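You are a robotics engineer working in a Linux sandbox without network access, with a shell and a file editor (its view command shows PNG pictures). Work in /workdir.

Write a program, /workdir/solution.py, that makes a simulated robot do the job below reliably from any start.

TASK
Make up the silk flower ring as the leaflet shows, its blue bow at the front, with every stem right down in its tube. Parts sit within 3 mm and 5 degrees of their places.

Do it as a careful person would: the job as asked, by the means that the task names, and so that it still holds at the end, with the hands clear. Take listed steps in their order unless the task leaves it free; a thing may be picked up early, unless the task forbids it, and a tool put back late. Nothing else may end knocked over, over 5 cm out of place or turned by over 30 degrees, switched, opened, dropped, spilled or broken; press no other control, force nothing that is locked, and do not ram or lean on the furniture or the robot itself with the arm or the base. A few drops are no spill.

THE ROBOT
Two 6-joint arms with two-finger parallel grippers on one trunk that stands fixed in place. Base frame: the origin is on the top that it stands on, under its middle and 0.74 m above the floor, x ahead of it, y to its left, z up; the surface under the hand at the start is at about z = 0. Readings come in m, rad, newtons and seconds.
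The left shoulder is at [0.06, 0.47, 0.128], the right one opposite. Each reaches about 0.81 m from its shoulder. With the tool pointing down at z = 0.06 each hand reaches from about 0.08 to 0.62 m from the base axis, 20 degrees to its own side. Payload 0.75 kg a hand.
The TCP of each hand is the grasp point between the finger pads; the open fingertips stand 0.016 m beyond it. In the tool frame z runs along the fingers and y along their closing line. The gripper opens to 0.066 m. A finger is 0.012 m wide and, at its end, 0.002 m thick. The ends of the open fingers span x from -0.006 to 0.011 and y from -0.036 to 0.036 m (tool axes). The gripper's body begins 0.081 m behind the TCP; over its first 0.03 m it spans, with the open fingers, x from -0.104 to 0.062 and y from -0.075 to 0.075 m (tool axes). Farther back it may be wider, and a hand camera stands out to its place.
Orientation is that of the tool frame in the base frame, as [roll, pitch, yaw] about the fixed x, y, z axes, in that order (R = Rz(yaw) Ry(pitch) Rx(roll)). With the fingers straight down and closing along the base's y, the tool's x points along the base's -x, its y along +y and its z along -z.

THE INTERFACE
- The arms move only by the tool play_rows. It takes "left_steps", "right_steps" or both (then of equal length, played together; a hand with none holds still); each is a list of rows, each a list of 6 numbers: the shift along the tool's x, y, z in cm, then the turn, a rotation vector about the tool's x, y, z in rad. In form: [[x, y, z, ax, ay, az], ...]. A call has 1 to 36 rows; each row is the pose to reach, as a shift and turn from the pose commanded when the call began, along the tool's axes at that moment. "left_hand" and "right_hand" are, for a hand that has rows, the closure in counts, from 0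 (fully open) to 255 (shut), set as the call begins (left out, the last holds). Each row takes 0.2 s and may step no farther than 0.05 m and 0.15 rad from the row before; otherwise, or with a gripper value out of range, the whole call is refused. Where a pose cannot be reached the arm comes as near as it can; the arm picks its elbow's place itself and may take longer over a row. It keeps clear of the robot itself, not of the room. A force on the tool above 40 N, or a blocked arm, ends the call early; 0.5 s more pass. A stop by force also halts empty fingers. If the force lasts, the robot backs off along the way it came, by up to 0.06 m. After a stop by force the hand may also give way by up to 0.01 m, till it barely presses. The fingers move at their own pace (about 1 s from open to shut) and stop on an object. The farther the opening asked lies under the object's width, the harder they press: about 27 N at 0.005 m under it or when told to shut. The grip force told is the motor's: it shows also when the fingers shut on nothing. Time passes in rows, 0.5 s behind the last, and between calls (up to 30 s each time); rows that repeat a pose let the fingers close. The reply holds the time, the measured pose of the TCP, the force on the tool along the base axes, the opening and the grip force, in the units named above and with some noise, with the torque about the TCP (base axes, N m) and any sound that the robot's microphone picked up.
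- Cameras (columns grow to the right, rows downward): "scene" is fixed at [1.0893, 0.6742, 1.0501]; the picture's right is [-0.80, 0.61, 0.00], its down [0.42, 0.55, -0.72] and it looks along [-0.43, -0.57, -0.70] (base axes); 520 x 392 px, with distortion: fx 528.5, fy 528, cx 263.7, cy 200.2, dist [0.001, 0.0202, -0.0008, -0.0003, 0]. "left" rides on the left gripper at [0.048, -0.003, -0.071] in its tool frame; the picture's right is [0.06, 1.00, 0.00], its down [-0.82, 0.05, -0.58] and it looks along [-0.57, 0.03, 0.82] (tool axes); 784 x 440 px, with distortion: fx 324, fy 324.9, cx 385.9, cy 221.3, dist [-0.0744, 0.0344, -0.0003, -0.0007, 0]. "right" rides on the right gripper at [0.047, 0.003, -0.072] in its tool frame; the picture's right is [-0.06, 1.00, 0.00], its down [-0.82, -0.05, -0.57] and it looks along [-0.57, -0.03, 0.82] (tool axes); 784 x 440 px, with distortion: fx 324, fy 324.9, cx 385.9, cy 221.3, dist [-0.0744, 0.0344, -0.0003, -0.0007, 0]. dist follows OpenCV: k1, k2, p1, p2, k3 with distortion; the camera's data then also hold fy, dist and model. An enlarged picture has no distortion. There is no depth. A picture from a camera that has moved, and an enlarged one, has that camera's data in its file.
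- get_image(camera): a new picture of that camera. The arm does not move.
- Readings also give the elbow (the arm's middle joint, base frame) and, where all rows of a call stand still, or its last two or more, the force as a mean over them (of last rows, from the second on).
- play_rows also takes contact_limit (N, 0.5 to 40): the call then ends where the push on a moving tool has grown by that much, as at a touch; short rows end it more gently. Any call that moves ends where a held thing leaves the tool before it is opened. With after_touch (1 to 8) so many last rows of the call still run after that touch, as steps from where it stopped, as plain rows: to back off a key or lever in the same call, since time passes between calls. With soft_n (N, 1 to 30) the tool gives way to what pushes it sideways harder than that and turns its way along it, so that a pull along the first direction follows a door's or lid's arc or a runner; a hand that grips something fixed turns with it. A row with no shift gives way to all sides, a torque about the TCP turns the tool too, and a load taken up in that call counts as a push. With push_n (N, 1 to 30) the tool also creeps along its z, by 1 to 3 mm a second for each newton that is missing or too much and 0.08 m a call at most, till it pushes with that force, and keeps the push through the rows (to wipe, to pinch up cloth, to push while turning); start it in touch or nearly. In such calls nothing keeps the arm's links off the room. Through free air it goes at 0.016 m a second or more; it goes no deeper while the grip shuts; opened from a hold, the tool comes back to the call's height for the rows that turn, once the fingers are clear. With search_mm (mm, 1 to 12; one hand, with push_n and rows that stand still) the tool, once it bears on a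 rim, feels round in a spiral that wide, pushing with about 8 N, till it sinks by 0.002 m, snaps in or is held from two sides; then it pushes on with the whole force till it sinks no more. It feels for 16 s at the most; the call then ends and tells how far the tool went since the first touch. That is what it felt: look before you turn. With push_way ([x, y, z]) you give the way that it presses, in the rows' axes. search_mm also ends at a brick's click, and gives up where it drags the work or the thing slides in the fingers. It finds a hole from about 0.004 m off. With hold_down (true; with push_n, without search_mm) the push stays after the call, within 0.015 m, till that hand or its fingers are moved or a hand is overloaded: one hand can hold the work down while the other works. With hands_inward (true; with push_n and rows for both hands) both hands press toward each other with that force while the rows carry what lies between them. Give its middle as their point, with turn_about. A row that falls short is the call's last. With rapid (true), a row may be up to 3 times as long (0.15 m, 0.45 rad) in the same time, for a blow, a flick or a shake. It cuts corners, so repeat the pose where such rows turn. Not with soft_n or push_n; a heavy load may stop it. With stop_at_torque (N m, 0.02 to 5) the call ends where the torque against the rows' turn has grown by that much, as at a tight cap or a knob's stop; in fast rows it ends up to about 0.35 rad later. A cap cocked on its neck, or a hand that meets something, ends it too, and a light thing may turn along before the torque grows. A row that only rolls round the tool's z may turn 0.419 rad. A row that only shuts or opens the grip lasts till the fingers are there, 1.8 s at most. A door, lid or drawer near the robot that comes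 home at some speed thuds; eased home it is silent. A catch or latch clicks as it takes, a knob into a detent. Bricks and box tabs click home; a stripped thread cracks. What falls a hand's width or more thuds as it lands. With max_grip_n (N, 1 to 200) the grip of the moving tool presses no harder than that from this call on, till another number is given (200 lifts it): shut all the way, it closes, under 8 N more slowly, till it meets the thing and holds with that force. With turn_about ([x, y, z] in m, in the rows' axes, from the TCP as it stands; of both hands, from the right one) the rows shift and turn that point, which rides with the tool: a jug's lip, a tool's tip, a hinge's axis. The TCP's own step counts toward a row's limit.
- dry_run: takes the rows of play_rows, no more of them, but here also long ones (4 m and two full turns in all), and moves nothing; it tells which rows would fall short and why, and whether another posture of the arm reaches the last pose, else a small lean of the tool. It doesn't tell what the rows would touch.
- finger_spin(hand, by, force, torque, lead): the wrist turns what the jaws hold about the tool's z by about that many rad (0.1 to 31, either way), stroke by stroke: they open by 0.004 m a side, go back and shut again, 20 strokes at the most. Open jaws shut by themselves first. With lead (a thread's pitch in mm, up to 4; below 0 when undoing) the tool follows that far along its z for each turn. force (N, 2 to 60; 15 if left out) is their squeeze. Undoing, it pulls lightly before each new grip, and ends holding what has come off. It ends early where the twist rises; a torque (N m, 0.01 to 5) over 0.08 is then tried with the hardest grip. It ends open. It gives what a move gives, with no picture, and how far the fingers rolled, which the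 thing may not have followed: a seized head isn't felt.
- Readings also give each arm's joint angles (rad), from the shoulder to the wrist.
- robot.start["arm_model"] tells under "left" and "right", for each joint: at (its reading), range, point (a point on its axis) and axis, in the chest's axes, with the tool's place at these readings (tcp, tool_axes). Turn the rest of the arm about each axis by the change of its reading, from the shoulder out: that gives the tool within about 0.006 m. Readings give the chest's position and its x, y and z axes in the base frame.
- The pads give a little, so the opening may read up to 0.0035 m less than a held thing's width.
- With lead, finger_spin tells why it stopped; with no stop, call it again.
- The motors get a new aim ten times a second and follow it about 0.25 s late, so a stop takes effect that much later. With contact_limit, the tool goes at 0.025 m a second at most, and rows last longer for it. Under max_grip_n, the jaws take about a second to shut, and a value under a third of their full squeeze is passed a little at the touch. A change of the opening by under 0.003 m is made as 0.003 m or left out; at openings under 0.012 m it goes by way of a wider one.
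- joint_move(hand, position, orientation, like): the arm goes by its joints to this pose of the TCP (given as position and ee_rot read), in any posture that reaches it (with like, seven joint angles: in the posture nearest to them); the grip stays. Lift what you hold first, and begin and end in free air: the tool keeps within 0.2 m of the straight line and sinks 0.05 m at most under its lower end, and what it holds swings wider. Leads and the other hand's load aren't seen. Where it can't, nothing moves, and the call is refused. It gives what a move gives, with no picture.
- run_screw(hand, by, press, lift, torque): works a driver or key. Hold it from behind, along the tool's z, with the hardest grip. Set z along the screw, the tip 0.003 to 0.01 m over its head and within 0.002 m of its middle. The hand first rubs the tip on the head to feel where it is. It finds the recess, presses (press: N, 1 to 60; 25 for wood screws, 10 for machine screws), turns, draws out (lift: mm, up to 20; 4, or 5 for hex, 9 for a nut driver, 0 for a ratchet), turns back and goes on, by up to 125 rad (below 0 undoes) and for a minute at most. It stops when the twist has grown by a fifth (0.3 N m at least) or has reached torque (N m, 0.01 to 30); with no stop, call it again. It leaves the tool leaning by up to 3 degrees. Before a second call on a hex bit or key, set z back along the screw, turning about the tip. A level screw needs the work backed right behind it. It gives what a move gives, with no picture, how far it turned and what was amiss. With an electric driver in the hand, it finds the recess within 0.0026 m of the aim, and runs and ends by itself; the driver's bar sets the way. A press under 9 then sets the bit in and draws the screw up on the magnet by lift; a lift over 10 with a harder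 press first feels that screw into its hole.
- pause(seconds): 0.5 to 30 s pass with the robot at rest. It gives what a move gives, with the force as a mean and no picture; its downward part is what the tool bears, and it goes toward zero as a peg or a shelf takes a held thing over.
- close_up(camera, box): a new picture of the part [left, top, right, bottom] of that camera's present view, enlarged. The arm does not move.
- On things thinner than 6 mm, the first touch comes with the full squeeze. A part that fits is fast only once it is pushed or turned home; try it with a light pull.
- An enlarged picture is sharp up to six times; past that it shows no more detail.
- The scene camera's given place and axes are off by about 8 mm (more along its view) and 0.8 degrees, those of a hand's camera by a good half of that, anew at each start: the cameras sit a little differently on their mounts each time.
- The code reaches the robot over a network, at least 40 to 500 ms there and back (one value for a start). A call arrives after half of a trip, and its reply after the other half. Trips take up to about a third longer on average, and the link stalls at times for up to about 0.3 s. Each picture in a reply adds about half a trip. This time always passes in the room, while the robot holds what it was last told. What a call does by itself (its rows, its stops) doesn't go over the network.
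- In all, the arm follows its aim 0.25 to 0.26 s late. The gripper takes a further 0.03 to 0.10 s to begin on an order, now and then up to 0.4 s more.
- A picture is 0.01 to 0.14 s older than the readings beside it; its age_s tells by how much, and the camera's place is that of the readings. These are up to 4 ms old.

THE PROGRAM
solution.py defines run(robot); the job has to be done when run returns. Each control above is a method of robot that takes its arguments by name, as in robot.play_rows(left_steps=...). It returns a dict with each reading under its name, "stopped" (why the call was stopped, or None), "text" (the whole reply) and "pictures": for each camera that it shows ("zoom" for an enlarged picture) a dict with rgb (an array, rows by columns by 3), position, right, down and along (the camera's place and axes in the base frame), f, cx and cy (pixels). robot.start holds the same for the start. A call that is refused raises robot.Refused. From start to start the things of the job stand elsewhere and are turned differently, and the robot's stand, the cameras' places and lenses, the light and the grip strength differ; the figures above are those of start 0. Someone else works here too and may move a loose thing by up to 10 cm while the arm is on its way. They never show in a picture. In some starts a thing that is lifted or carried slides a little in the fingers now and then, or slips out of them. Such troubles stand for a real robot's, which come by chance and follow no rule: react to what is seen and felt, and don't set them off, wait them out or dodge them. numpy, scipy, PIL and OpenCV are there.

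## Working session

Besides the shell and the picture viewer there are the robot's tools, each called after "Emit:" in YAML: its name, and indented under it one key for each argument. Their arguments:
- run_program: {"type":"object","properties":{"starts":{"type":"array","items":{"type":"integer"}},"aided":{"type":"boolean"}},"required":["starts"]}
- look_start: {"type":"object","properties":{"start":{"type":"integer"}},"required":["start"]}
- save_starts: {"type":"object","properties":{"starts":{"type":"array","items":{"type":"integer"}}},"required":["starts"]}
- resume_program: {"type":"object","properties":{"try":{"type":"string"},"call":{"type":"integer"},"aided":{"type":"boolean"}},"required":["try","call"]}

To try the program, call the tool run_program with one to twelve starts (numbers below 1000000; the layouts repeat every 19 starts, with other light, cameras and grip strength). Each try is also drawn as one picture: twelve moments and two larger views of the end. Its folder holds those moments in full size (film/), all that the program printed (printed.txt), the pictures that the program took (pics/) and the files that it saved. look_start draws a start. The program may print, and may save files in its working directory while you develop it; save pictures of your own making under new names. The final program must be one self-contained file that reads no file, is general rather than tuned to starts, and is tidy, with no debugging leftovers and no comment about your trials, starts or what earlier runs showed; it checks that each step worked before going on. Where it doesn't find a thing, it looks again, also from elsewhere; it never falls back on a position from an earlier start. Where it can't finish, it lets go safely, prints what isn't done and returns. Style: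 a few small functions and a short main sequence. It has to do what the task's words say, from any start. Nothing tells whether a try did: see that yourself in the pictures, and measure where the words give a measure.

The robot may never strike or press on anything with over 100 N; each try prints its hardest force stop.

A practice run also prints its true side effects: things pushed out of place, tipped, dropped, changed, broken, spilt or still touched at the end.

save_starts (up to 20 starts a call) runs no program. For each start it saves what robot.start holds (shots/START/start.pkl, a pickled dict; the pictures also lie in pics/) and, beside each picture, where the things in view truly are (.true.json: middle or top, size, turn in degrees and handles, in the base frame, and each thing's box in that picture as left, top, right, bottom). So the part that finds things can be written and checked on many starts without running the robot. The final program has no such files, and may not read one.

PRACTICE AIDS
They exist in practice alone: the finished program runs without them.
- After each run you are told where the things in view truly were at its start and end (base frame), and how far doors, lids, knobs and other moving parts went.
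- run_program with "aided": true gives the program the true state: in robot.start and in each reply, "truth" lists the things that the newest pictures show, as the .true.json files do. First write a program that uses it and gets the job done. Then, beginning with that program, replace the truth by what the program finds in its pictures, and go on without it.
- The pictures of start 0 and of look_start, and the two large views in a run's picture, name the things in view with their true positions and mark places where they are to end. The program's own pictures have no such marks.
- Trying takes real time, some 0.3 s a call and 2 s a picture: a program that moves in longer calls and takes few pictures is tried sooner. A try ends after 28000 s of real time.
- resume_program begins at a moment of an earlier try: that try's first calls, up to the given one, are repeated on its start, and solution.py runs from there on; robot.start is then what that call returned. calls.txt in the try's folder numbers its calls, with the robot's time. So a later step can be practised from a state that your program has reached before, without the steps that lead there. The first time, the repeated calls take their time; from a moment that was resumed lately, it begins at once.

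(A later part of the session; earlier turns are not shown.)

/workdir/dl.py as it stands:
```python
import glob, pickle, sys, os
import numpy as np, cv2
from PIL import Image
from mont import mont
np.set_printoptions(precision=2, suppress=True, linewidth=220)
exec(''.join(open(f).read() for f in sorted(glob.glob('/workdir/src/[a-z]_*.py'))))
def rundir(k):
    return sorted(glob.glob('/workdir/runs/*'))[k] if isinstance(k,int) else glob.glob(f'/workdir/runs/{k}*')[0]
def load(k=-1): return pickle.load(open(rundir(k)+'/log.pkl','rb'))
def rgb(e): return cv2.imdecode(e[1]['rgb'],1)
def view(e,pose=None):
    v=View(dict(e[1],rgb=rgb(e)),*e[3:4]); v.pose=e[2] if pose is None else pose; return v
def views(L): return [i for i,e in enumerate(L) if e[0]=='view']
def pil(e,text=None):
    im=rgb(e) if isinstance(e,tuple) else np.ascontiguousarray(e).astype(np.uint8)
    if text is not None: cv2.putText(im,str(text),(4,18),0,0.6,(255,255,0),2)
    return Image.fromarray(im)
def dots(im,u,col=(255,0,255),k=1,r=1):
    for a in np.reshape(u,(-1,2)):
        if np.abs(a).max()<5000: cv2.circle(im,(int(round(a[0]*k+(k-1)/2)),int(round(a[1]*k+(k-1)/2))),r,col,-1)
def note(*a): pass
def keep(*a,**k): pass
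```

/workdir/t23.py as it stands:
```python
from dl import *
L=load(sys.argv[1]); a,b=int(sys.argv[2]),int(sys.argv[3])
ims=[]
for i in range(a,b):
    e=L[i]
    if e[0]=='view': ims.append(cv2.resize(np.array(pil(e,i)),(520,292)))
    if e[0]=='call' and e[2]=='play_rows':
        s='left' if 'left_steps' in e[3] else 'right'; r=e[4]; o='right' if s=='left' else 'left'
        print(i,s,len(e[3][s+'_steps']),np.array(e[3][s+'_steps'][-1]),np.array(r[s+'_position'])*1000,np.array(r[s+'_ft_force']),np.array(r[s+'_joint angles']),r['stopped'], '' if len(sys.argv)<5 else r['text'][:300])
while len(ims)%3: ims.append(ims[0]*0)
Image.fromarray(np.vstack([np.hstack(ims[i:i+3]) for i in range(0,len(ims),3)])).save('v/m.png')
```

```bash
cd /workdir; for k in 30001 30002 30003 30005 30008 30009; do echo == $k; f=runs/021_start$k/notes.txt; n=$(grep -n "DROPPED" $f | head -1 | cut -d: -f1); tail -n +$n $f | grep -v " reg \|shown\|track\|worth\|TRUTH\|showing" | awk '!/fallen\?/ || /(2[0-9]|1[89]), (2[0-9]|1[89]), 2[0-9]\]/' | cut -c1-170 | head -42; done
```

```text
== 30001
[965] DROPPED
[967] TROUBLE the candle is not between the fingers
[1019] parts 17
[1044]    fallen? candle [347.03  -7.    22.86] [-0.85 -0.53  0.  ] [-0.81 -0.59  0.03] [25, 25, 25, 25] [0.68 0.69 0.76]
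[1044] parts 18
[1044] JOB 17 None candle left 90 16.7 [427.32  52.73  20.99]
[1050]    shank [21] [-0.93  1.25 -0.27] None
[1052]    width 42.8 [ 1.88 -2.06  0.97  4.88  1.53 11.38]
[1066] JOB 17 17 candle left 45 14.64 [335.98 108.44  31.14]
[1072]    shank [21] [ 0.26 -0.45 -0.03] None
[1074]    width 41.7 [-1.11  0.05  1.12 -3.08  7.07 -1.53]
[1086]    gauge 0.06 [22, 22] [ 3.06  0.17  0.    1.18 -3.59  0.  ] 41.7 [ 2.6 -2.9  1.9]
[1094]    gauge 0.01 [22, 18] [-0.97  0.05  0.    0.9   5.79 -0.  ] 41.7 [ 10.6 -13.9   0. ]
[1098]    near [-0.84  0.41  3.1   0.78  4.74  2.32]
[1106]    gauge 0.01 [22, 9] [-0.22  0.06  0.    1.29 -2.14  0.  ] 41.7 [ 0.1 -2.3  1.6]
[1106]    in [ 0.39 -0.05 13.71  1.28 -0.43 -1.95] True
[1107]    full [ 0.12  0.24 -3.    3.01 -1.31 -2.94] [-0.4 -0.5  3.3]
[1167] parts 18
== 30002
[1032] DROPPED
[1034] TROUBLE the candle is not between the fingers
[1086] parts 17
[1111] parts 17
[1152]    fallen? candle [301.1  234.75  29.7 ] [-0.67  0.74  0.  ] [-0.66  0.75  0.01] [25, 25, 25, 25] [1. 1. 1.]
[1152] parts 18
[1152] JOB 17 None candle left 90 14.22 [368.06 160.5   30.53]
[1159]    shank [25] [ 1.04  0.94 -0.81] None
[1161]    width 41.9 [-0.07 -1.2  -1.56  2.5   3.19 -3.92]
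[1175] JOB 17 17 candle left 45 16.93 [334.87 130.7   30.28]
[1181]    shank [22] [ 1.69  0.   -0.55] None
[1183]    width 41.9 [-0.82  0.39 -1.73 -1.21 -1.32 -7.37]
[1195]    gauge 0.06 [22, 23] [  0.3   -1.22   0.01 -17.17  -3.77  -0.  ] 41.9 [-4.2  7.3 -2.8]
[1203]    gauge 0.01 [22, 18] [ 0.53 -0.05  0.   -1.78  0.52  0.  ] 41.9 [0.5 0.1 1.4]
[1204]    near [-0.71 -0.2   4.49  0.6   2.58  0.76]
[1212]    gauge 0.01 [21, 10] [-0.38 -0.07  0.   -1.19  4.84  0.  ] 41.9 [-0.1 -0.5  2. ]
[1212]    in [-1.02  0.47 13.69 -0.19  7.29  3.54] True
[1213]    full [ 1.44  0.41 -0.56 -1.28 -8.04  2.23] [-1.   2.5  3.9]
[1273] parts 18
== 30003
[957] DROPPED
[959] TROUBLE the candle is not between the fingers
[1011] parts 17
[1036]    fallen? candle [228.39 185.03  24.11] [-0.84  0.52 -0.14] [-0.76  0.64  0.  ] [25, 25, 25, 25] [0.58 0.65 0.82]
[1036] parts 18
[1036] JOB 17 17 candle left 45 33.59 [305.28 120.44  23.71]
[1044]    shank [23] [-0.65 -0.77  0.12] None
[1047]    width 42.7 [ 0.11  1.25 -0.84 -5.7   3.47  1.94]
[1052] STOP play_rows stopped in row 9 (left hand): the arm was blocked (hand on something outside); the commanded pose is now the measured one
[1061] TROUBLE stopped in row 9 (left hand): the arm was blocked (hand on something outside); the commanded pose is now the measured one
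[1073] MOVED [ 69.   -10.37   0.  ] -61.3
[1120] parts 17
[1146]    fallen? candle [230.79 185.75  24.53] [-0.76  0.64  0.07] [-0.76  0.65 -0.01] [25, 25, 25, 25] [1. 1. 1.]
[1146] parts 18
[1146] JOB 17 17 candle left 45 32.24 [305.36 119.22  23.61]
[1154]    shank [22] [-0.25 -0.29  0.01] None
[1157]    width 42.5 [-1.4  -1.01 -0.25  6.22 -5.76  3.82]
[1162] STOP play_rows stopped in row 14 (left hand): the arm was blocked (hand on something outside); the commanded pose is now the measured one
[1171] TROUBLE stopped in row 14 (left hand): the arm was blocked (hand on something outside); the commanded pose is now the measured one
[1183] MOVED [16.65 -6.52  0.  ] 111.11
[1230] parts 17
[1256] parts 17
[1297] parts 17
[1338]    fallen? candle [230.72 183.09  21.89] [-0.79  0.57 -0.21] [-0.8   0.58 -0.16] [12, 18, 25, 25] [0.99 1.   1.  ]
[1338] parts 18
[1338] JOB 17 None candle left 90 8.66 [310.3  124.46  37.45]
[1344]    shank [25] [-0.91 -0.93  1.16] None
[1346]    width 42.7 [ 1.12 -2.42  0.05 -0.01 -1.67 -1.2 ]
[1362] JOB 17 17 candle left 55 21.85 [321.42 103.16  30.58]
[1368]    shank [18] [ 2.03 -3.51  0.88] None
[1370]    width 41.8 [ 0.42 -0.94 -2.74  6.28 -3.71  0.57]
[1382]    gauge 0.06 [18, 20] [-0.07 -0.01  0.    2.14 -7.24  0.  ] 41.8 [ 3.5 -4.6  1.5]
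[1390]    gauge 0.01 [18, 18] [-0.36  0.06  0.    0.81  6.48 -0.  ] 41.8 [  9.9 -16.4  -0.2]
[1394]    near [ 0.67 -1.72  6.28 -3.   -2.99 -6.59]
[1402]    gauge 0.01 [18, 8] [-0.13 -0.04  0.   -0.54  0.69  0.  ] 41.8 [ 1.3 -2.5  2. ]
[1406]    gauge 0.01 [18, 8, 11] [-2.02 -0.05  0.06 -0.65 38.17  0.  ] 41.8 [ 1.3 -2.5  2. ]
[1406]    in [-1.05 -0.1  11.91 -5.88 36.3   0.  ] True
[1407]    full [ 0.48 -0.67 -0.62  0.03 -2.94 -5.9 ] [ 1.5 -2.   4.4]
[1467] parts 18
== 30005
[977] DROPPED
[979] TROUBLE the candle is not between the fingers
[1031] parts 17
[1056] parts 17
[1097] parts 17
[1138] parts 18
[1138] JOB 17 17 candle left 30 1.17 [424.67 320.61  13.6 ]
[1144]    shank [13] [0.56 1.98 0.  ] None
[1146]    width 0. [ 0.84  0.93  0.17 -2.68  0.61 -2.08]
[1148] TROUBLE the candle is not between the fingers
[1200] parts 17
[1225]    fallen? candle [422.28 284.89  29.17] [-0.17  0.98  0.  ] [-0.23  0.97 -0.01] [25, 25, 25, 25] [1. 1. 1.]
[1225] parts 18
[1225] JOB 17 17 candle left 45 15.9 [444.56 187.4   31.11]
[1232]    shank [18] [ 0.41  0.09 -0.11] None
[1234]    width 42.5 [-0.46  0.37 -0.82 -2.25  1.43 -9.69]
[1247]    gauge 0.06 [17, 22] [ 0.09 -0.55  0.   -8.21 -5.13 -0.  ] 42.5 [-7.8  9.  -3.6]
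[1255]    gauge 0.01 [18, 19] [-0.07  0.15  0.    3.54  1.13 -0.  ] 42.5 [ 0.3 -0.2  2. ]
[1256]    near [-0.48 -0.07  3.84  4.27  5.76  1.02]
[1264]    gauge 0.01 [17, 11] [-0.2  -0.14  0.   -2.06  6.29  0.  ] 42.5 [-0.4  0.7  1.2]
[1264]    in [-1.33 -0.01 12.17  0.15 12.79 -4.01] True
[1265]    full [ 0.82 -0.44 -0.31 -0.1  -4.12 -1.85] [-0.2  0.7  5.3]
[1325] parts 18
== 30008
[1010] DROPPED
[1012] TROUBLE the candle is not between the fingers
[1064] parts 18
[1064] JOB 17 17 candle left 30 0.48 [373.51 148.66   8.73]
[1070]    shank [25] [-0.06 -0.12 -0.  ] None
[1073]    width 42. [ 0.47 -0.76 -1.37  1.96 -1.34  5.75]
[1085]    gauge 0.06 [24, 22] [  0.57  -0.64   0.   -10.83  -2.23  -0.  ] 42. [-8.8 10.9 -5.6]
[1093]    gauge 0.01 [22, 22] [0.12 0.02 0.   0.37 0.01 0.  ] 42. [ 4.5 -4.9 -2.3]
[1097]    near [-2.49  0.47  3.22 -0.5   7.48  0.48]
[1105]    gauge 0.01 [24, 15] [ 0.15 -0.19  0.   -3.11 -6.61 -0.  ] 42. [ 11.2 -11.6   0.1]
[1105]    in [  0.69  -0.5   20.39  -3.02 -15.04   0.84] True
[1106]    full [ 0.82 -0.36  0.39 -0.45 -7.98 -1.78] [-6.8  7.2  0.8]
[1166] parts 18
== 30009
[925] DROPPED
[927] TROUBLE the candle is not between the fingers
[979] parts 17
[1004] parts 17
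[1045] parts 17
[1086]    fallen? candle [ 401.77 -431.22   31.53] [-0.88 -0.32 -0.34] [-0.92 -0.34 -0.19] [11, 18, 19, 22] [0.65 0.65 0.66]
[1086] parts 18
[1086] JOB 17 17 candle right 55 31.34 [ 490.77 -397.86   60.02]
[1093]    shank [6] [ 0.94 -1.86 -1.23] None
[1093] TROUBLE the candle is not where it was seen
[1146] parts 17
[1171] parts 17
[1212] parts 17
[1253] parts 17
[1253] TROUBLE no candle can be taken to its place
[1305] parts 17
[1330] parts 17
[1371] parts 17
[1412] parts 17
[1412] TROUBLE no candle can be taken to its place
[1464] parts 17
[1489] parts 17
[1530]    fallen? candle [ 482.21 -271.28   32.09] [-0.1  -0.93  0.34] [-0.08 -0.91  0.4 ] [14, 19, 21, 22] [0.73 0.75 0.89]
[1530] parts 18
[1530] JOB 17 17 candle right 25 13.35 [ 493.05 -180.59   -8.81]
[1537]    shank [6] [ 0.91 -0.1  -0.05] None
[1537] TROUBLE the candle is not where it was seen
[1589] parts 17
[1614] parts 17
[1655]    fallen? candle [534.82 -33.28  99.64] [-0.3  -0.93  0.21] [-0.27 -0.93  0.24] [11, 18, 20, 25] [0.66 0.69 0.84]
[1655] parts 17
[1696]    fallen? candle [ 392.81 -275.62   31.38] [-0.93 -0.13  0.34] [-0.91 -0.25  0.32] [19, 19, 24, 24] [0.32 0.32 0.33]
[1696] parts 17
[1696] TROUBLE no candle can be taken to its place
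[1748] parts 17
[1773] parts 17
[1814] parts 17
[1855]    fallen? candle [534.87 -33.16  99.49] [-0.31 -0.94  0.14] [-0.26 -0.97  0.03] [16, 19, 24, 24] [0.64 0.69 0.71]
[1855]    fallen? candle [ 392.75 -276.41   31.33] [-0.93 -0.13  0.34] [-0.91 -0.27  0.32] [21, 22, 22, 22] [0.29 0.3  0.31]
[1855] parts 17
[1855] GIVE UP a step of the leaflet cannot be finished
```

```bash
cd /workdir; python3 t23.py 021_start30003 1036 1062 x | cut -c1-200; python3 - <<'EOF'
import cv2,numpy as np,glob
a=cv2.imread('v/m.png')
fs=[sorted(glob.glob('runs/021_start30003/film/*'))[i] for i in (8,9,11)]+sorted(glob.glob('runs/021_start30009/film/*'))[7:12:2]
print(fs, a.shape)
ims=[cv2.resize(cv2.imread(f),(520,392)) for f in fs]
cv2.imwrite('v/m.png',np.vstack([a[:292],np.hstack(ims[:3]),np.hstack(ims[3:])]))
EOF
```

```text
1036 right 11 [-10.85   4.01   5.83   0.18  -0.31   0.51] [ 326.6 -357.9  245.3] [ 4.6 -0.2  1.8] [ 0.13 -0.42  0.    2.    0.41  1.33 -1.13] None t: 1034.6
left_position: [0.4616, 0.2274, 0.222]
left_ee_rot: [3.126, -0.094, 1.52]
left_ft_force: [-4.2, 2.6, -1.9]
left_mean force: [-3.54, 1.82, -1.22]
left_wrist_torque: [-0.08, -0.06, 0.02]
left_gripper_width: 0.066
left_gripper_force: 0.1
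left_joint angles: [0.581, 0.431, 0.0, 0.99, -0.091, 1.
1037 left 19 [ 16.88 -13.33  -8.08   0.04  -0.03  -1.28] [337.8 393.9 314.3] [ 5.7 -1.1  3.2] [ 0.3  -0.2   0.    1.5  -0.05  1.84 -0.05] None t: 1039.3
left_position: [0.3378, 0.3939, 0.3143]
left_ee_rot: [3.095, -0.007, 2.803]
left_ft_force: [5.7, -1.1, 3.2]
left_wrist_torque: [0.05, -0.14, 0.01]
left_gripper_width: 0.0629
left_gripper_force: 0.0
left_joint angles: [0.3, -0.197, 0.0, 1.497, -0.049, 1.845, -0.052]
left_elbow: [0.06, 0.470
1038 left 20 [  1.99 -12.16   6.71  -0.54  -0.22   1.8 ] [276.8 289.2 241.8] [ 2.8 -4.6  3.4] [ 1.   -0.47  0.    2.06 -0.46  1.29 -1.11] None t: 1044.2
left_position: [0.2768, 0.2892, 0.2418]
left_ee_rot: [2.712, -0.3, 1.023]
left_ft_force: [2.8, -4.6, 3.4]
left_wrist_torque: [0.11, 0.13, 0.11]
left_gripper_width: 0.0629
left_gripper_force: 0.1
left_joint angles: [1.0, -0.468, 0.0, 2.063, -0.457, 1.288, -1.114]
left_elbow: [0.016, 0.539, 
1039 left 28 [-15.01  -6.02  12.45  -0.56   0.06   1.58] [222.8 202.1  70.8] [-1.  -1.4  3.6] [ 1.27 -0.25  0.    2.67 -1.57  0.4  -1.25] None t: 1050.6
left_position: [0.2228, 0.2021, 0.0708]
left_ee_rot: [-3.045, -0.805, -0.841]
left_ft_force: [-1.0, -1.4, 3.6]
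left_mean force: [-0.97, -0.92, 2.42]
left_wrist_torque: [0.0, -0.09, 0.15]
left_gripper_width: 0.0629
left_gripper_force: 0.0
left_joint angles: [1.274, -0.251, 0.0, 2.669, -1.57
1044 left 18 [ 0.03  0.37  6.09 -0.01  0.   -0.  ] [250.6 174.8  24.8] [-2.2  3.2  1.3] [ 1.18  0.04  0.    2.59 -2.18  0.39 -0.68] None t: 1055.6
left_position: [0.2506, 0.1748, 0.0248]
left_ee_rot: [-3.058, -0.792, -0.841]
left_ft_force: [-2.2, 3.2, 1.3]
left_mean force: [-2.61, 4.0, 2.15]
left_wrist_torque: [-0.02, -0.02, 0.11]
left_gripper_width: 0.0629
left_gripper_force: 0.1
left_joint angles: [1.176, 0.035, 0.0, 2.594, -2.178,
1045 left 5 [ 0.17 -0.07  0.04  0.    0.   -0.  ] [252.8 173.7  25.4] [-2.2  4.2  1.7] [ 1.17  0.04  0.    2.59 -2.18  0.39 -0.69] None t: 1057.5
left_position: [0.2528, 0.1737, 0.0254]
left_ee_rot: [-3.061, -0.794, -0.836]
left_ft_force: [-2.2, 4.2, 1.7]
left_mean force: [-2.6, 3.92, 1.78]
left_wrist_torque: [-0.04, -0.09, 0.18]
left_gripper_width: 0.0629
left_gripper_force: 0.0
left_joint angles: [1.169, 0.037, 0.0, 2.587, -2.178,
1046 left 7 [0. 0. 0. 0. 0. 0.] [253.6 173.2  25.5] [-2.8  2.9  0.9] [ 1.17  0.04  0.    2.58 -2.16  0.39 -0.7 ] None t: 1061.3
left_position: [0.2536, 0.1732, 0.0255]
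left_ee_rot: [-3.051, -0.792, -0.841]
left_ft_force: [-2.8, 2.9, 0.9]
left_mean force: [-1.76, 3.29, 1.84]
left_wrist_torque: [-0.03, -0.25, 0.05]
left_gripper_width: 0.0427
left_gripper_force: 8.9
left_joint angles: [1.173, 0.04, 0.0, 2.583, -2.159,
1047 left 17 [ 3.04 -0.33 -2.7   0.01  0.01 -0.  ] [254.2 175.3  59.4] [ 1. -1. -4.] [ 1.17 -0.09  0.    2.55 -1.72  0.34 -1.17] None t: 1065.6
left_position: [0.2542, 0.1753, 0.0594]
left_ee_rot: [-3.042, -0.787, -0.838]
left_ft_force: [1.0, -1.0, -4.0]
left_mean force: [-0.24, -0.89, -4.59]
left_wrist_torque: [0.02, -0.11, 0.01]
left_gripper_width: 0.0427
left_gripper_force: 8.4
left_joint angles: [1.173, -0.094, 0.0, 2.552, -1.
1051 left 22 [17.02  7.45  1.72  0.11  0.11 -1.39] [292.3  27.1 172. ] [-2.3 10.8 -0.2] [ 1.3   0.15  0.    1.8  -0.89  0.74 -0.67] None t: 1071.4
left_position: [0.2923, 0.0271, 0.172]
left_ee_rot: [2.344, -0.307, 0.764]
left_ft_force: [-2.3, 10.8, -0.2]
left_wrist_torque: [-0.43, 0.06, -0.66]
left_gripper_width: 0.0427
left_gripper_force: 8.3
left_joint angles: [1.299, 0.152, 0.0, 1.798, -0.894, 0.74, -0.665]
left_elbow: [0.0881, 0
1052 left 18 [ 5.67 14.01  8.85 -0.02  0.1  -1.93] [368.8 -29.7 200. ] [ 3.3 -7.3  2.3] [ 1.21  0.42  0.    1.3  -0.77  0.92 -0.34] stopped in row 9 (left hand): the arm was blocked (hand on something
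left_position: [0.3688, -0.0297, 0.2]
left_ee_rot: [2.29, 0.07, 1.242]
left_ft_force: [3.3, -7.3, 2.3]
left_wrist_torque: [-0.23, -0.31, -0.29]
left_gripper_width: 0.0425
left_gripper_force: 10.6
left_joint angles: [1.206, 0.422, 0.0, 1.302, -0.768, 0.915, -0.335]
left_elbow: [0.123, 0.303
1054 left 5 [-2.33 -0.81 -0.93  0.02  0.02  0.01] [364.5 -26.4 209.9] [-0.9 14.1 -4.4] [ 1.22  0.44  0.    1.22 -0.74  1.04 -0.41] None t: 1076.8
left_position: [0.3645, -0.0264, 0.2099]
left_ee_rot: [2.32, 0.003, 1.266]
left_ft_force: [-0.9, 14.1, -4.4]
left_mean force: [-0.71, 14.88, -4.33]
left_wrist_torque: [-0.21, -0.55, -0.5]
left_gripper_width: 0.0425
left_gripper_force: 10.4
left_joint angles: [1.22, 0.443, 0.0, 1.222, -0.74
1055 left 28 [ 18.08 -15.03  -7.15  -0.17  -0.21   1.94] [256.  176.8 141. ] [ 0.7 -6.3 -2.2] [ 1.18 -0.32  0.    2.42 -0.85  0.47 -2.09] None t: 1083.3
left_position: [0.256, 0.1768, 0.141]
left_ee_rot: [-3.037, -0.785, -0.826]
left_ft_force: [0.7, -6.3, -2.2]
left_mean force: [1.62, -5.91, -1.68]
left_wrist_torque: [0.16, -0.04, 0.09]
left_gripper_width: 0.0425
left_gripper_force: 10.9
left_joint angles: [1.175, -0.323, 0.0, 2.417, -0.85
1056 left 21 [-6.63  0.88  6.49 -0.01 -0.01  0.01] [253.9 173.7  53.4] [ 0.5 -1.   1.9] [ 1.18 -0.07  0.    2.56 -1.82  0.34 -1.06] None t: 1088.3
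left_position: [0.2539, 0.1737, 0.0534]
left_ee_rot: [-3.047, -0.792, -0.838]
left_ft_force: [0.5, -1.0, 1.9]
left_mean force: [0.33, -0.73, 1.83]
left_wrist_torque: [0.0, 0.14, 0.0]
left_gripper_width: 0.0425
left_gripper_force: 10.7
left_joint angles: [1.175, -0.07, 0.0, 2.559, -1.82, 0.
1057 left 5 [ 0.77  0.04 -0.32 -0.    0.02 -0.01] [254.3 174.3  53.3] [-0.1 -2.8 -2.9] [ 1.17 -0.07  0.    2.56 -1.81  0.34 -1.07] None t: 1090.2
left_position: [0.2543, 0.1743, 0.0533]
left_ee_rot: [-3.047, -0.789, -0.836]
left_ft_force: [-0.1, -2.8, -2.9]
left_mean force: [-0.08, -2.8, -3.25]
left_wrist_torque: [0.0, 0.07, 0.05]
left_gripper_width: 0.0425
left_gripper_force: 10.7
left_joint angles: [1.173, -0.07, 0.0, 2.559, -1.81
1058 left 28 [-2.81  0.23  2.22 -0.   -0.02  0.01] [253.2 172.4  25.7] [ 0.4 -1.1  2.3] [ 1.18  0.04  0.    2.58 -2.15  0.39 -0.71] None t: 1096.6
left_position: [0.2532, 0.1724, 0.0257]
left_ee_rot: [-3.051, -0.794, -0.839]
left_ft_force: [0.4, -1.1, 2.3]
left_mean force: [0.1, -0.3, 3.05]
left_wrist_torque: [-0.05, 0.16, -0.08]
left_gripper_width: 0.0425
left_gripper_force: 10.4
left_joint angles: [1.176, 0.042, 0.0, 2.58, -2.15, 0
1059 left 4 [0. 0. 0. 0. 0. 0.] [253.4 173.2  25.1] [-0.7  0.4  1. ] [ 1.17  0.04  0.    2.58 -2.15  0.39 -0.71] None t: 1098.5
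left_position: [0.2534, 0.1732, 0.0251]
left_ee_rot: [-3.049, -0.791, -0.841]
left_ft_force: [-0.7, 0.4, 1.0]
left_mean force: [-0.14, 0.15, 1.01]
left_wrist_torque: [-0.04, -0.18, 0.03]
left_gripper_width: 0.0545
left_gripper_force: 0.0
left_joint angles: [1.173, 0.042, 0.0, 2.58, -2.149,
1060 left 17 [ 0.4   0.21 -5.8  -0.    0.01 -0.  ] [223.7 197.5  65.3] [ 2.6 -5.6 -2.6] [ 1.27 -0.21  0.    2.66 -1.61  0.4  -1.2 ] None t: 1102.8
left_position: [0.2237, 0.1975, 0.0653]
left_ee_rot: [-3.051, -0.796, -0.831]
left_ft_force: [2.6, -5.6, -2.6]
left_mean force: [1.9, -5.24, -2.57]
left_wrist_torque: [0.03, -0.04, -0.05]
left_gripper_width: 0.0545
left_gripper_force: 0.0
left_joint angles: [1.274, -0.215, 0.0, 2.656, -1.6
1061 left 23 [ 10.78  -9.98 -12.89   0.5   -0.07  -1.4 ] [271.4 274.4 237.1] [-2.   4.1 -3.2] [ 1.07 -0.47  0.    2.1  -0.5   1.23 -1.23] None t: 1108.2
left_position: [0.2714, 0.2744, 0.2371]
left_ee_rot: [2.707, -0.377, 0.834]
left_ft_force: [-2.0, 4.1, -3.2]
left_wrist_torque: [-0.08, -0.1, -0.08]
left_gripper_width: 0.066
left_gripper_force: 0.1
left_joint angles: [1.066, -0.475, 0.0, 2.101, -0.501, 1.227, -1.225]
left_elbow: [0.019, 0
['runs/021_start30003/film/08_992s.png', 'runs/021_start30003/film/09_1181s.png', 'runs/021_start30003/film/11_1696s.png', 'runs/021_start30009/film/07_768s.png', 'runs/021_start30009/film/09_1184s.png', 'runs/021_start30009/film/11_1795s.png'] (292, 1560, 3)
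```

View /workdir/v/m.png

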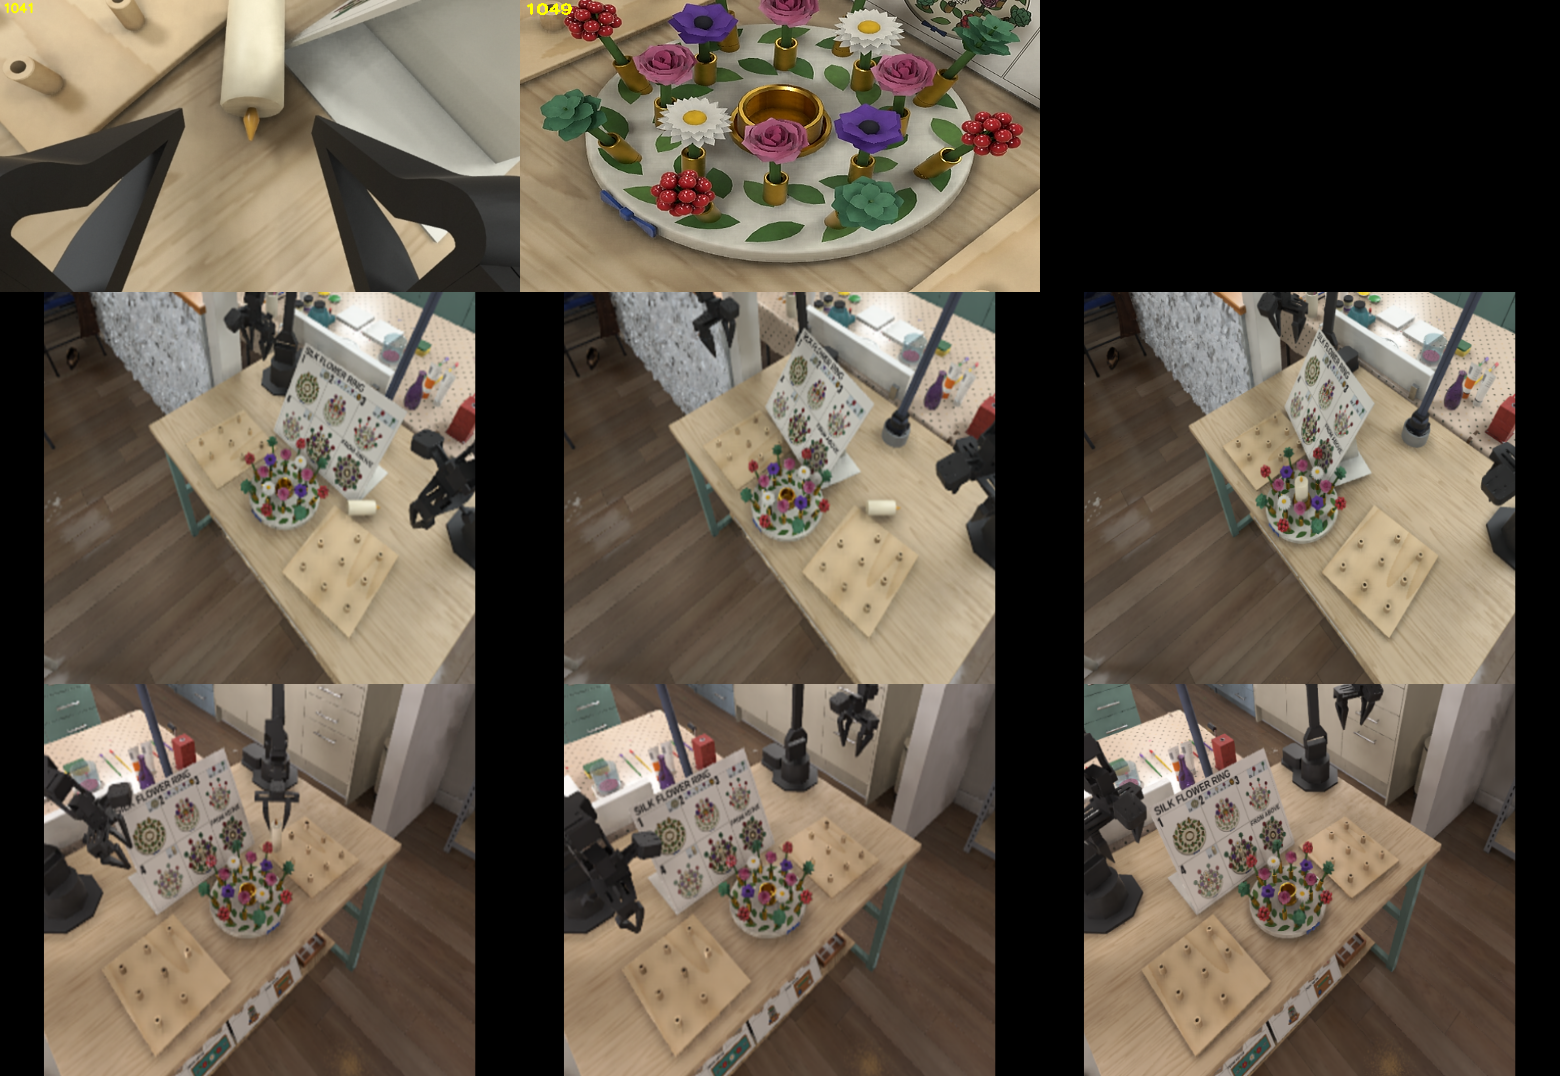

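```bash
cd /workdir && ls && wc -l src/* && cat mk.sh mkfinal.sh dropc.py
```

```text
D.pkl
an1.py
an2.pkl
an2.py
an3.py
ca1.py
col1.py
dl.py
drop.py
dropc.py
exp
fin1.py
final.py
g.pkl
g5.py
g6.py
gain.py
geo0.py
geo1.py
geo2.py
geo3.py
geo4.py
gv.py
hue.py
kin0.py
lc1.py
lc2.py
lc3.py
lc4.py
leaf.pkl
leaf19.pkl
lean.py
lk.py
mk.sh
mkfinal.sh
mont.py
nr.py
o1.txt
o2.txt
pics
pl1.py
pl2.py
rp.py
runs
shots
sm.py
solution.py
src
src_v1
src_v2
src_v3
src_v4
src_v5
start0
sub.py
sv1.py
t1.py
t10.py
t11.py
t12.py
t13.py
t14.py
t15.py
t16.py
t17.py
t18.py
t19.py
t2.py
t20.py
t21.py
t22.py
t23.py
t24.py
t25.py
t26.py
t27.py
t28.py
t29.py
t3.py
t30.py
t31.py
t32.py
t33.py
t34.py
t4.py
t5.py
t6.py
t7.py
t8.py
t9.py
tl.py
unused.py
v
wb1.py
  112 src/a_geom.py
  183 src/b_view.py
  179 src/c_arm.py
  129 src/d_ring.py
   43 src/dev.py
  184 src/e_parts.py
  102 src/f_plan.py
  211 src/g_cell.py
  196 src/h_job.py
 1339 total
cat src/[a-z]_*.py src/dev.py $1 > solution.py
cat src/[a-z]_*.py | grep -v '# dev$' > final.py

# dev: let go of the candle on its way up
_bring = Carry.bring
DROPS = []
def _b(self, poses, step=0.04, **options):
    if self.kind is CANDLE and len(poses) == 2 and not DROPS and self.gripped is not None:
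        DROPS.append(1)
        rng = np.random.default_rng(int(abs(self.arm.angles).sum() * 1e4))
        T = shifted(self.arm.tool(), np.r_[rng.normal(0, 0.008, 2), rng.uniform(0.02, 0.06)])
        T = T @ frame(turn(rng.normal(0, 0.22, 3)))
        self.arm.go([T]); self.arm.grip(0.06, 4); self.arm.grip(0.0, 7)
        note('DROPPED')
        poses = [self.pose]
    return _bring(self, poses, step, **options)
Carry.bring = _b
```

```bash
cd /workdir && cat src/a_geom.py src/b_view.py
```

```text
"""Make up the silk flower ring: candle cup, inner picks, outer picks, candle.

The ring base is found by its brass tubes and its bow, and serves as the target on which all three cameras and both
arms are calibrated. One hand carries a part while the cameras, the idle hand's too, measure where its stem really is.
Lengths are in metres; frames are 4 x 4 matrices in the base frame unless said otherwise.
"""
from collections import namedtuple
from contextlib import suppress
from itertools import chain, combinations, product

import cv2
import numpy as np
from scipy.optimize import least_squares
from scipy.spatial.transform import Rotation

X, Y, Z = np.eye(3)
UP = Z


class Trouble(Exception):
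    """A step did not work."""


# ---------------------------------------------------------------- geometry

def unit(v):
    return v / (np.linalg.norm(v, axis=-1, keepdims=True) + 1e-12)


def dot(a, b):
    return (a * b).sum(-1, keepdims=True)


def angle(a, b):
    return np.degrees(np.arccos(np.clip(a @ b, -1, 1)))


def heading(a):
    return np.stack([np.cos(a), np.sin(a), np.zeros_like(a)], -1)


def turn(v):
    return cv2.Rodrigues(np.asarray(v, float))[0]


def rotvec(R):
    return Rotation.from_matrix(R).as_rotvec()


def frame(R=np.eye(3), p=(0, 0, 0)):
    T = np.eye(4)
    T[:3, :3], T[:3, 3] = R, p
    return T


def inverse(T):
    return frame(T[:3, :3].T, -T[:3, :3].T @ T[:3, 3])


def apply(T, points):
    return np.asarray(points) @ T[:3, :3].T + T[:3, 3]


def nudge(x):
    return frame(turn(x[3:]), x[:3])


def difference(A, B):
    """The nudge, in A's axes, that takes frame A to frame B."""
    D = inverse(A) @ B
    return np.r_[D[:3, 3], rotvec(D[:3, :3])]


def shifted(T, by):
    return frame(T[:3, :3], T[:3, 3] + by)


def across(v, axis):
    """The direction of v's part that is square to axis."""
    return unit(v - axis * dot(v, axis))


def leaning(axis, way, degrees):
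    """The tool pointing down an axis, its fingers leaning toward `way` and its camera behind them."""
    way = across(way, axis)
    return frame(np.stack([-way, np.cross(axis, way), -axis], 1) @ turn(Y * -np.radians(degrees)))


def standing(foot, axis, way=X):
    """The frame of a round part: z along its axis, x toward `way`."""
    way = across(way, axis)
    return frame(np.stack([way, np.cross(axis, way), axis], 1), foot)


def meeting(eyes, rays, weights=1.0):
    """The point nearest to some rays."""
    M = (np.eye(3) - rays[:, :, None] * rays[:, None]) * np.reshape(weights, (-1, 1, 1))
    return np.linalg.solve(M.sum(0) + np.eye(3) * 1e-9, np.einsum('nij,nj->i', M, eyes))


def robust_fit(misfit, prior, scale):
    """Gauss-Newton from zero: outlier-proof misfits and a plain prior term."""
    x = np.zeros(len(scale))
    for _ in range(5):
        r, e = misfit(x), prior(x)
        steps = x + np.diag(scale) * 1e-3
        J = np.stack([misfit(s) - r for s in steps], 1) * 1e3
        K = np.stack([prior(s) - e for s in steps], 1) * 1e3
        w = 1 / (1 + r * r)
        x = x - scale * np.linalg.solve(J.T @ (J * w[:, None]) + K.T @ K, J.T @ (r * w) + K.T @ e)
    return x


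# ---------------------------------------------------------------- pictures

def ramp(v, zero, one):
    return np.clip((v - zero) / (one - zero), 0, 1)


WHITE = 175
# Hue, its half width (degrees) and least saturation, in the plane of log(r/g) and log(b/g).
HUES = {'purple': (70, 20, 0.3), 'pink': (33, 15, 0.3), 'red': (-3, 20, 0.35), 'gold': (-70, 27, 0.45),
        'green': (-119, 22, 0.25), 'teal': (-163, 21, 0.25), 'blue': (122, 22, 0.35)}
# How far from white, in that plane, a pale colour ends, and how near it counts in full.
PALE = {'white': (0.14, 0.07), 'cream': (0.5, 0.08)}


def colour_mask(rgb, colour):
    r, g, b = np.moveaxis(rgb + 4, 2, 0)
    if colour == 'black':
        return ramp(r + g + b, 260, 190)
    x, y = np.log(r / g), np.log(b / g)
    if colour in PALE:
        return ramp(np.hypot(x, y - 0.03), *PALE[colour]) * ramp(g, 70, 110)
    hue, width, least = HUES[colour]
    off = np.abs((np.degrees(np.arctan2(y, x)) - hue + 180) % 360 - 180)
    return ramp(off, width + 4, width - 4) * ramp(np.hypot(x, y), least * 0.7, least * 1.3)


def balanced(rgb, white):
    """A picture with this colour made grey; a channel that is burnt out counts as bright as the brightest."""
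    even, burnt = rgb * (WHITE / white), ramp(np.float32(rgb), 236, 246)
    return cv2.GaussianBlur(even + burnt * (even.max(2, keepdims=True) - even), (0, 0), 0.6)


class View:
    """A picture, balanced by what its camera makes of white, with its lens and its camera's frame."""

    def __init__(self, data, white=(186, 175, 155)):
        axes = np.array([data['right'], data['down'], data['along']], float).T
        self.pose = frame(turn(rotvec(axes)), data['position'])
        self.focal = np.array([data['f'], data.get('fy', data['f'])])
        self.middle = np.array([data['cx'], data['cy']])
        self.dist = np.array(data.get('dist', [0] * 5), float)
        self.white = np.float32(white)
        self.rgb = balanced(data['rgb'], self.white)
        self.size = np.array(self.rgb.shape[1::-1])
        self.masks = {}

    @property
    def eye(self):
        return self.pose[:3, 3]

    def mask(self, colour):
        if colour not in self.masks:
            self.masks[colour] = colour_mask(self.rgb, colour)
        return self.masks[colour]

    def project(self, points, pose=None):
        T = self.pose if pose is None else pose
        q = (np.asarray(points) - T[:3, 3]) @ T[:3, :3]
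        depth = np.maximum(q[..., 2], 1e-3)
        x, y = q[..., 0] / depth, q[..., 1] / depth
        k1, k2, p1, p2, k3 = self.dist
        r2 = np.minimum(x * x + y * y, 4)
        g = 1 + r2 * (k1 + r2 * (k2 + r2 * k3))
        return np.stack([x * g + 2 * p1 * x * y + p2 * (r2 + 2 * x * x),
                         y * g + 2 * p2 * x * y + p1 * (r2 + 2 * y * y)], -1) * self.focal + self.middle

    def rays(self, pixels):
        flat = (np.asarray(pixels, float) - self.middle) / self.focal
        xy = cv2.undistortPoints(flat.reshape(-1, 1, 2), np.eye(3), self.dist).reshape(-1, 2)
        return unit(np.c_[xy, np.ones(len(xy))] @ self.pose[:3, :3].T).reshape(flat.shape[:-1] + (3,))

    def scale(self, point):
        """Pixels per metre at a point."""
        return self.focal[0] / max((point - self.eye) @ self.pose[:3, 2], 0.01)

    def shows(self, pixels, margin=0):
        return ((pixels >= margin) & (pixels <= self.size - 1 - margin)).all(-1)

    def patches(self, colour):
        """The ray through the middle of each whole patch of a colour, and the patch's angular radius."""
        solid = cv2.morphologyEx((self.mask(colour) > 0.5).astype(np.uint8), cv2.MORPH_CLOSE, np.ones((3, 3)))
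        found = []
        for contour in cv2.findContours(solid, cv2.RETR_EXTERNAL, cv2.CHAIN_APPROX_SIMPLE)[0]:
            hull = cv2.convexHull(contour)[:, 0]
            if cv2.contourArea(contour) > max(6, 0.55 * cv2.contourArea(hull)) and self.shows(hull, 1).all():
                rays = self.rays(hull)
                R = leaning(-unit(rays.mean(0)), self.pose[:3, 0], 0)[:3, :3]
                m = cv2.moments(np.float32(1e3 * (rays @ R)[:, :2] / (rays @ R)[:, 2:]))
                found.append(np.r_[unit(R @ [m['m10'], m['m01'], m['m00'] * 1e3]), np.sqrt(m['m00'] / np.pi) / 1e3])
        return np.reshape(found, (-1, 4))

    def edges(self, colour, outline, reach):
        """Seek a colour's border across an outline; gives pixels, normals and which were found."""
        points, tangents, outward = outline
        u = self.project(points)
        t = unit(self.project(points + tangents * 1e-4) - u)
        n = np.stack([-t[:, 1], t[:, 0]], 1)
        n *= np.sign(dot(n, self.project(points + outward * 1e-4) - u))
        s = np.arange(-round(reach) - 3, round(reach) + 3.1, 0.5)
        cut = u[:, None] + n[:, None] * s[:, None]
        c, m = sample(self.rgb, cut), sample(self.mask(colour), cut)
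        step = np.linalg.norm(c[:, 7:-5] - c[:, 5:-7], axis=2)
        score = step * np.clip(m[:, 2:-10] - m[:, 10:-2] - 0.2, 0, 1)
        best = np.clip(score.argmax(1)[:, None] + np.arange(-3, 4), 0, step.shape[1] - 1)
        w = np.take_along_axis(step, best, 1) ** 3 + 1e-9
        offset = (w * s[6:-6][best]).sum(1) / w.sum(1)
        found = (score.max(1) > 2) & self.shows(cut, 1).all(1)
        return u + n * offset[:, None], n, found

    def snap(self, colour, outline, reaches, slack):
        """Move the camera's frame till the outline lies on the picture's edges; gives the points that do."""
        first = self.pose
        for reach in reaches:
            points = outline[0]
            pixels, n, found = self.edges(colour, outline, reach)
            x = robust_fit(
                lambda x: dot(self.project(points, self.pose @ nudge(x)) - pixels, n)[found, 0] * 3 / reach,
                lambda x: difference(first, self.pose @ nudge(x)) / slack, slack)
            self.pose = self.pose @ nudge(x)
        return found & (np.abs(dot(self.project(points) - pixels, n)[:, 0]) < 1.0)

    def slide(self, colour, inside, around, nudges, reach):
        """Coarse search: the pixels for the `inside` points that put the colour on them and none on `around`."""
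        soft = cv2.GaussianBlur(self.mask(colour), (0, 0), 2.5)
        d = np.arange(-reach, reach + 1, 2.0)
        shifts = np.stack(np.meshgrid(d, d), -1).reshape(-1, 2)
        tries = []
        for x in nudges:
            u, v = (self.project(p, self.pose @ nudge(x)) for p in (inside, around))
            score = sample(soft, u + shifts[:, None]).mean(1) - sample(soft, v + shifts[:, None]).mean(1)
            tries.append((score.max(), u + shifts[score.argmax()]))
        return max(tries, key=lambda t: t[0])[1]

    def settle(self, points, pixels, slack):
        """Move the camera's frame so that it shows these points at these pixels."""
        seen = self.shows(pixels)
        x = least_squares(lambda x: np.r_[(self.project(points, self.pose @ nudge(x)) - pixels)[seen].ravel(),
                                          x / slack], np.zeros(6), x_scale=slack).x
        self.pose = self.pose @ nudge(x)


def picture(robot, camera, lens, points=None):
    """A new picture; with points, enlarged round where the camera's lens shows them."""
    if points is None:
        return View(robot.get_image(camera=camera)['pictures'][camera], lens.white)
    u = lens.project(points)
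    half = np.clip(((u.max(0) - u.min(0)) / lens.size).max(), 1 / 6, 1) * lens.size / 2
    middle = np.clip((u.max(0) + u.min(0)) / 2, half, lens.size - half)
    box = np.r_[middle - half, middle + half].tolist()
    return View(robot.close_up(camera=camera, box=box)['pictures']['zoom'], lens.white)


def sample(image, pixels):
    p = np.clip(pixels, -9999, 9999).astype(np.float32)
    return cv2.remap(image, p[..., 0], p[..., 1], cv2.INTER_LINEAR)


def spread(metres, degrees):
    """How far a frame is expected to be off, for each part of a nudge."""
    return np.r_[np.ones(3) * metres, np.ones(3) * np.radians(degrees)]


def joined(outlines):
    return tuple(np.concatenate(part) for part in zip(*outlines))


def cylinder_sides(eye, origin, axis, radius, stations):
    """The two straight borders of a cylinder as seen from eye: points, tangents, outward normals."""
    v = eye - origin - axis * ((eye - origin) @ axis)
    c = min(radius / np.linalg.norm(v), 1)
    side = np.cross(axis, unit(v)) * np.sqrt(1 - c * c)
    n = np.repeat([unit(v) * c + side, unit(v) * c - side], len(stations), 0)
    return origin + np.tile(stations, 2)[:, None] * axis + n * radius, np.tile(axis, (len(n), 1)), n


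def cylinder_rim(eye, middle, axis, radius, count):
    """The part of an end's rim that borders the cylinder as seen from eye; axis points out of that end."""
    near = unit(eye - middle - axis * ((eye - middle) @ axis))
    a = np.linspace(-1.2, 1.2, count)[:, None]
    m = (np.cos(a) * near + np.sin(a) * np.cross(axis, near)) * -np.sign((eye - middle) @ axis)
    return middle + m * radius, np.cross(axis, m), unit(m + axis)
```

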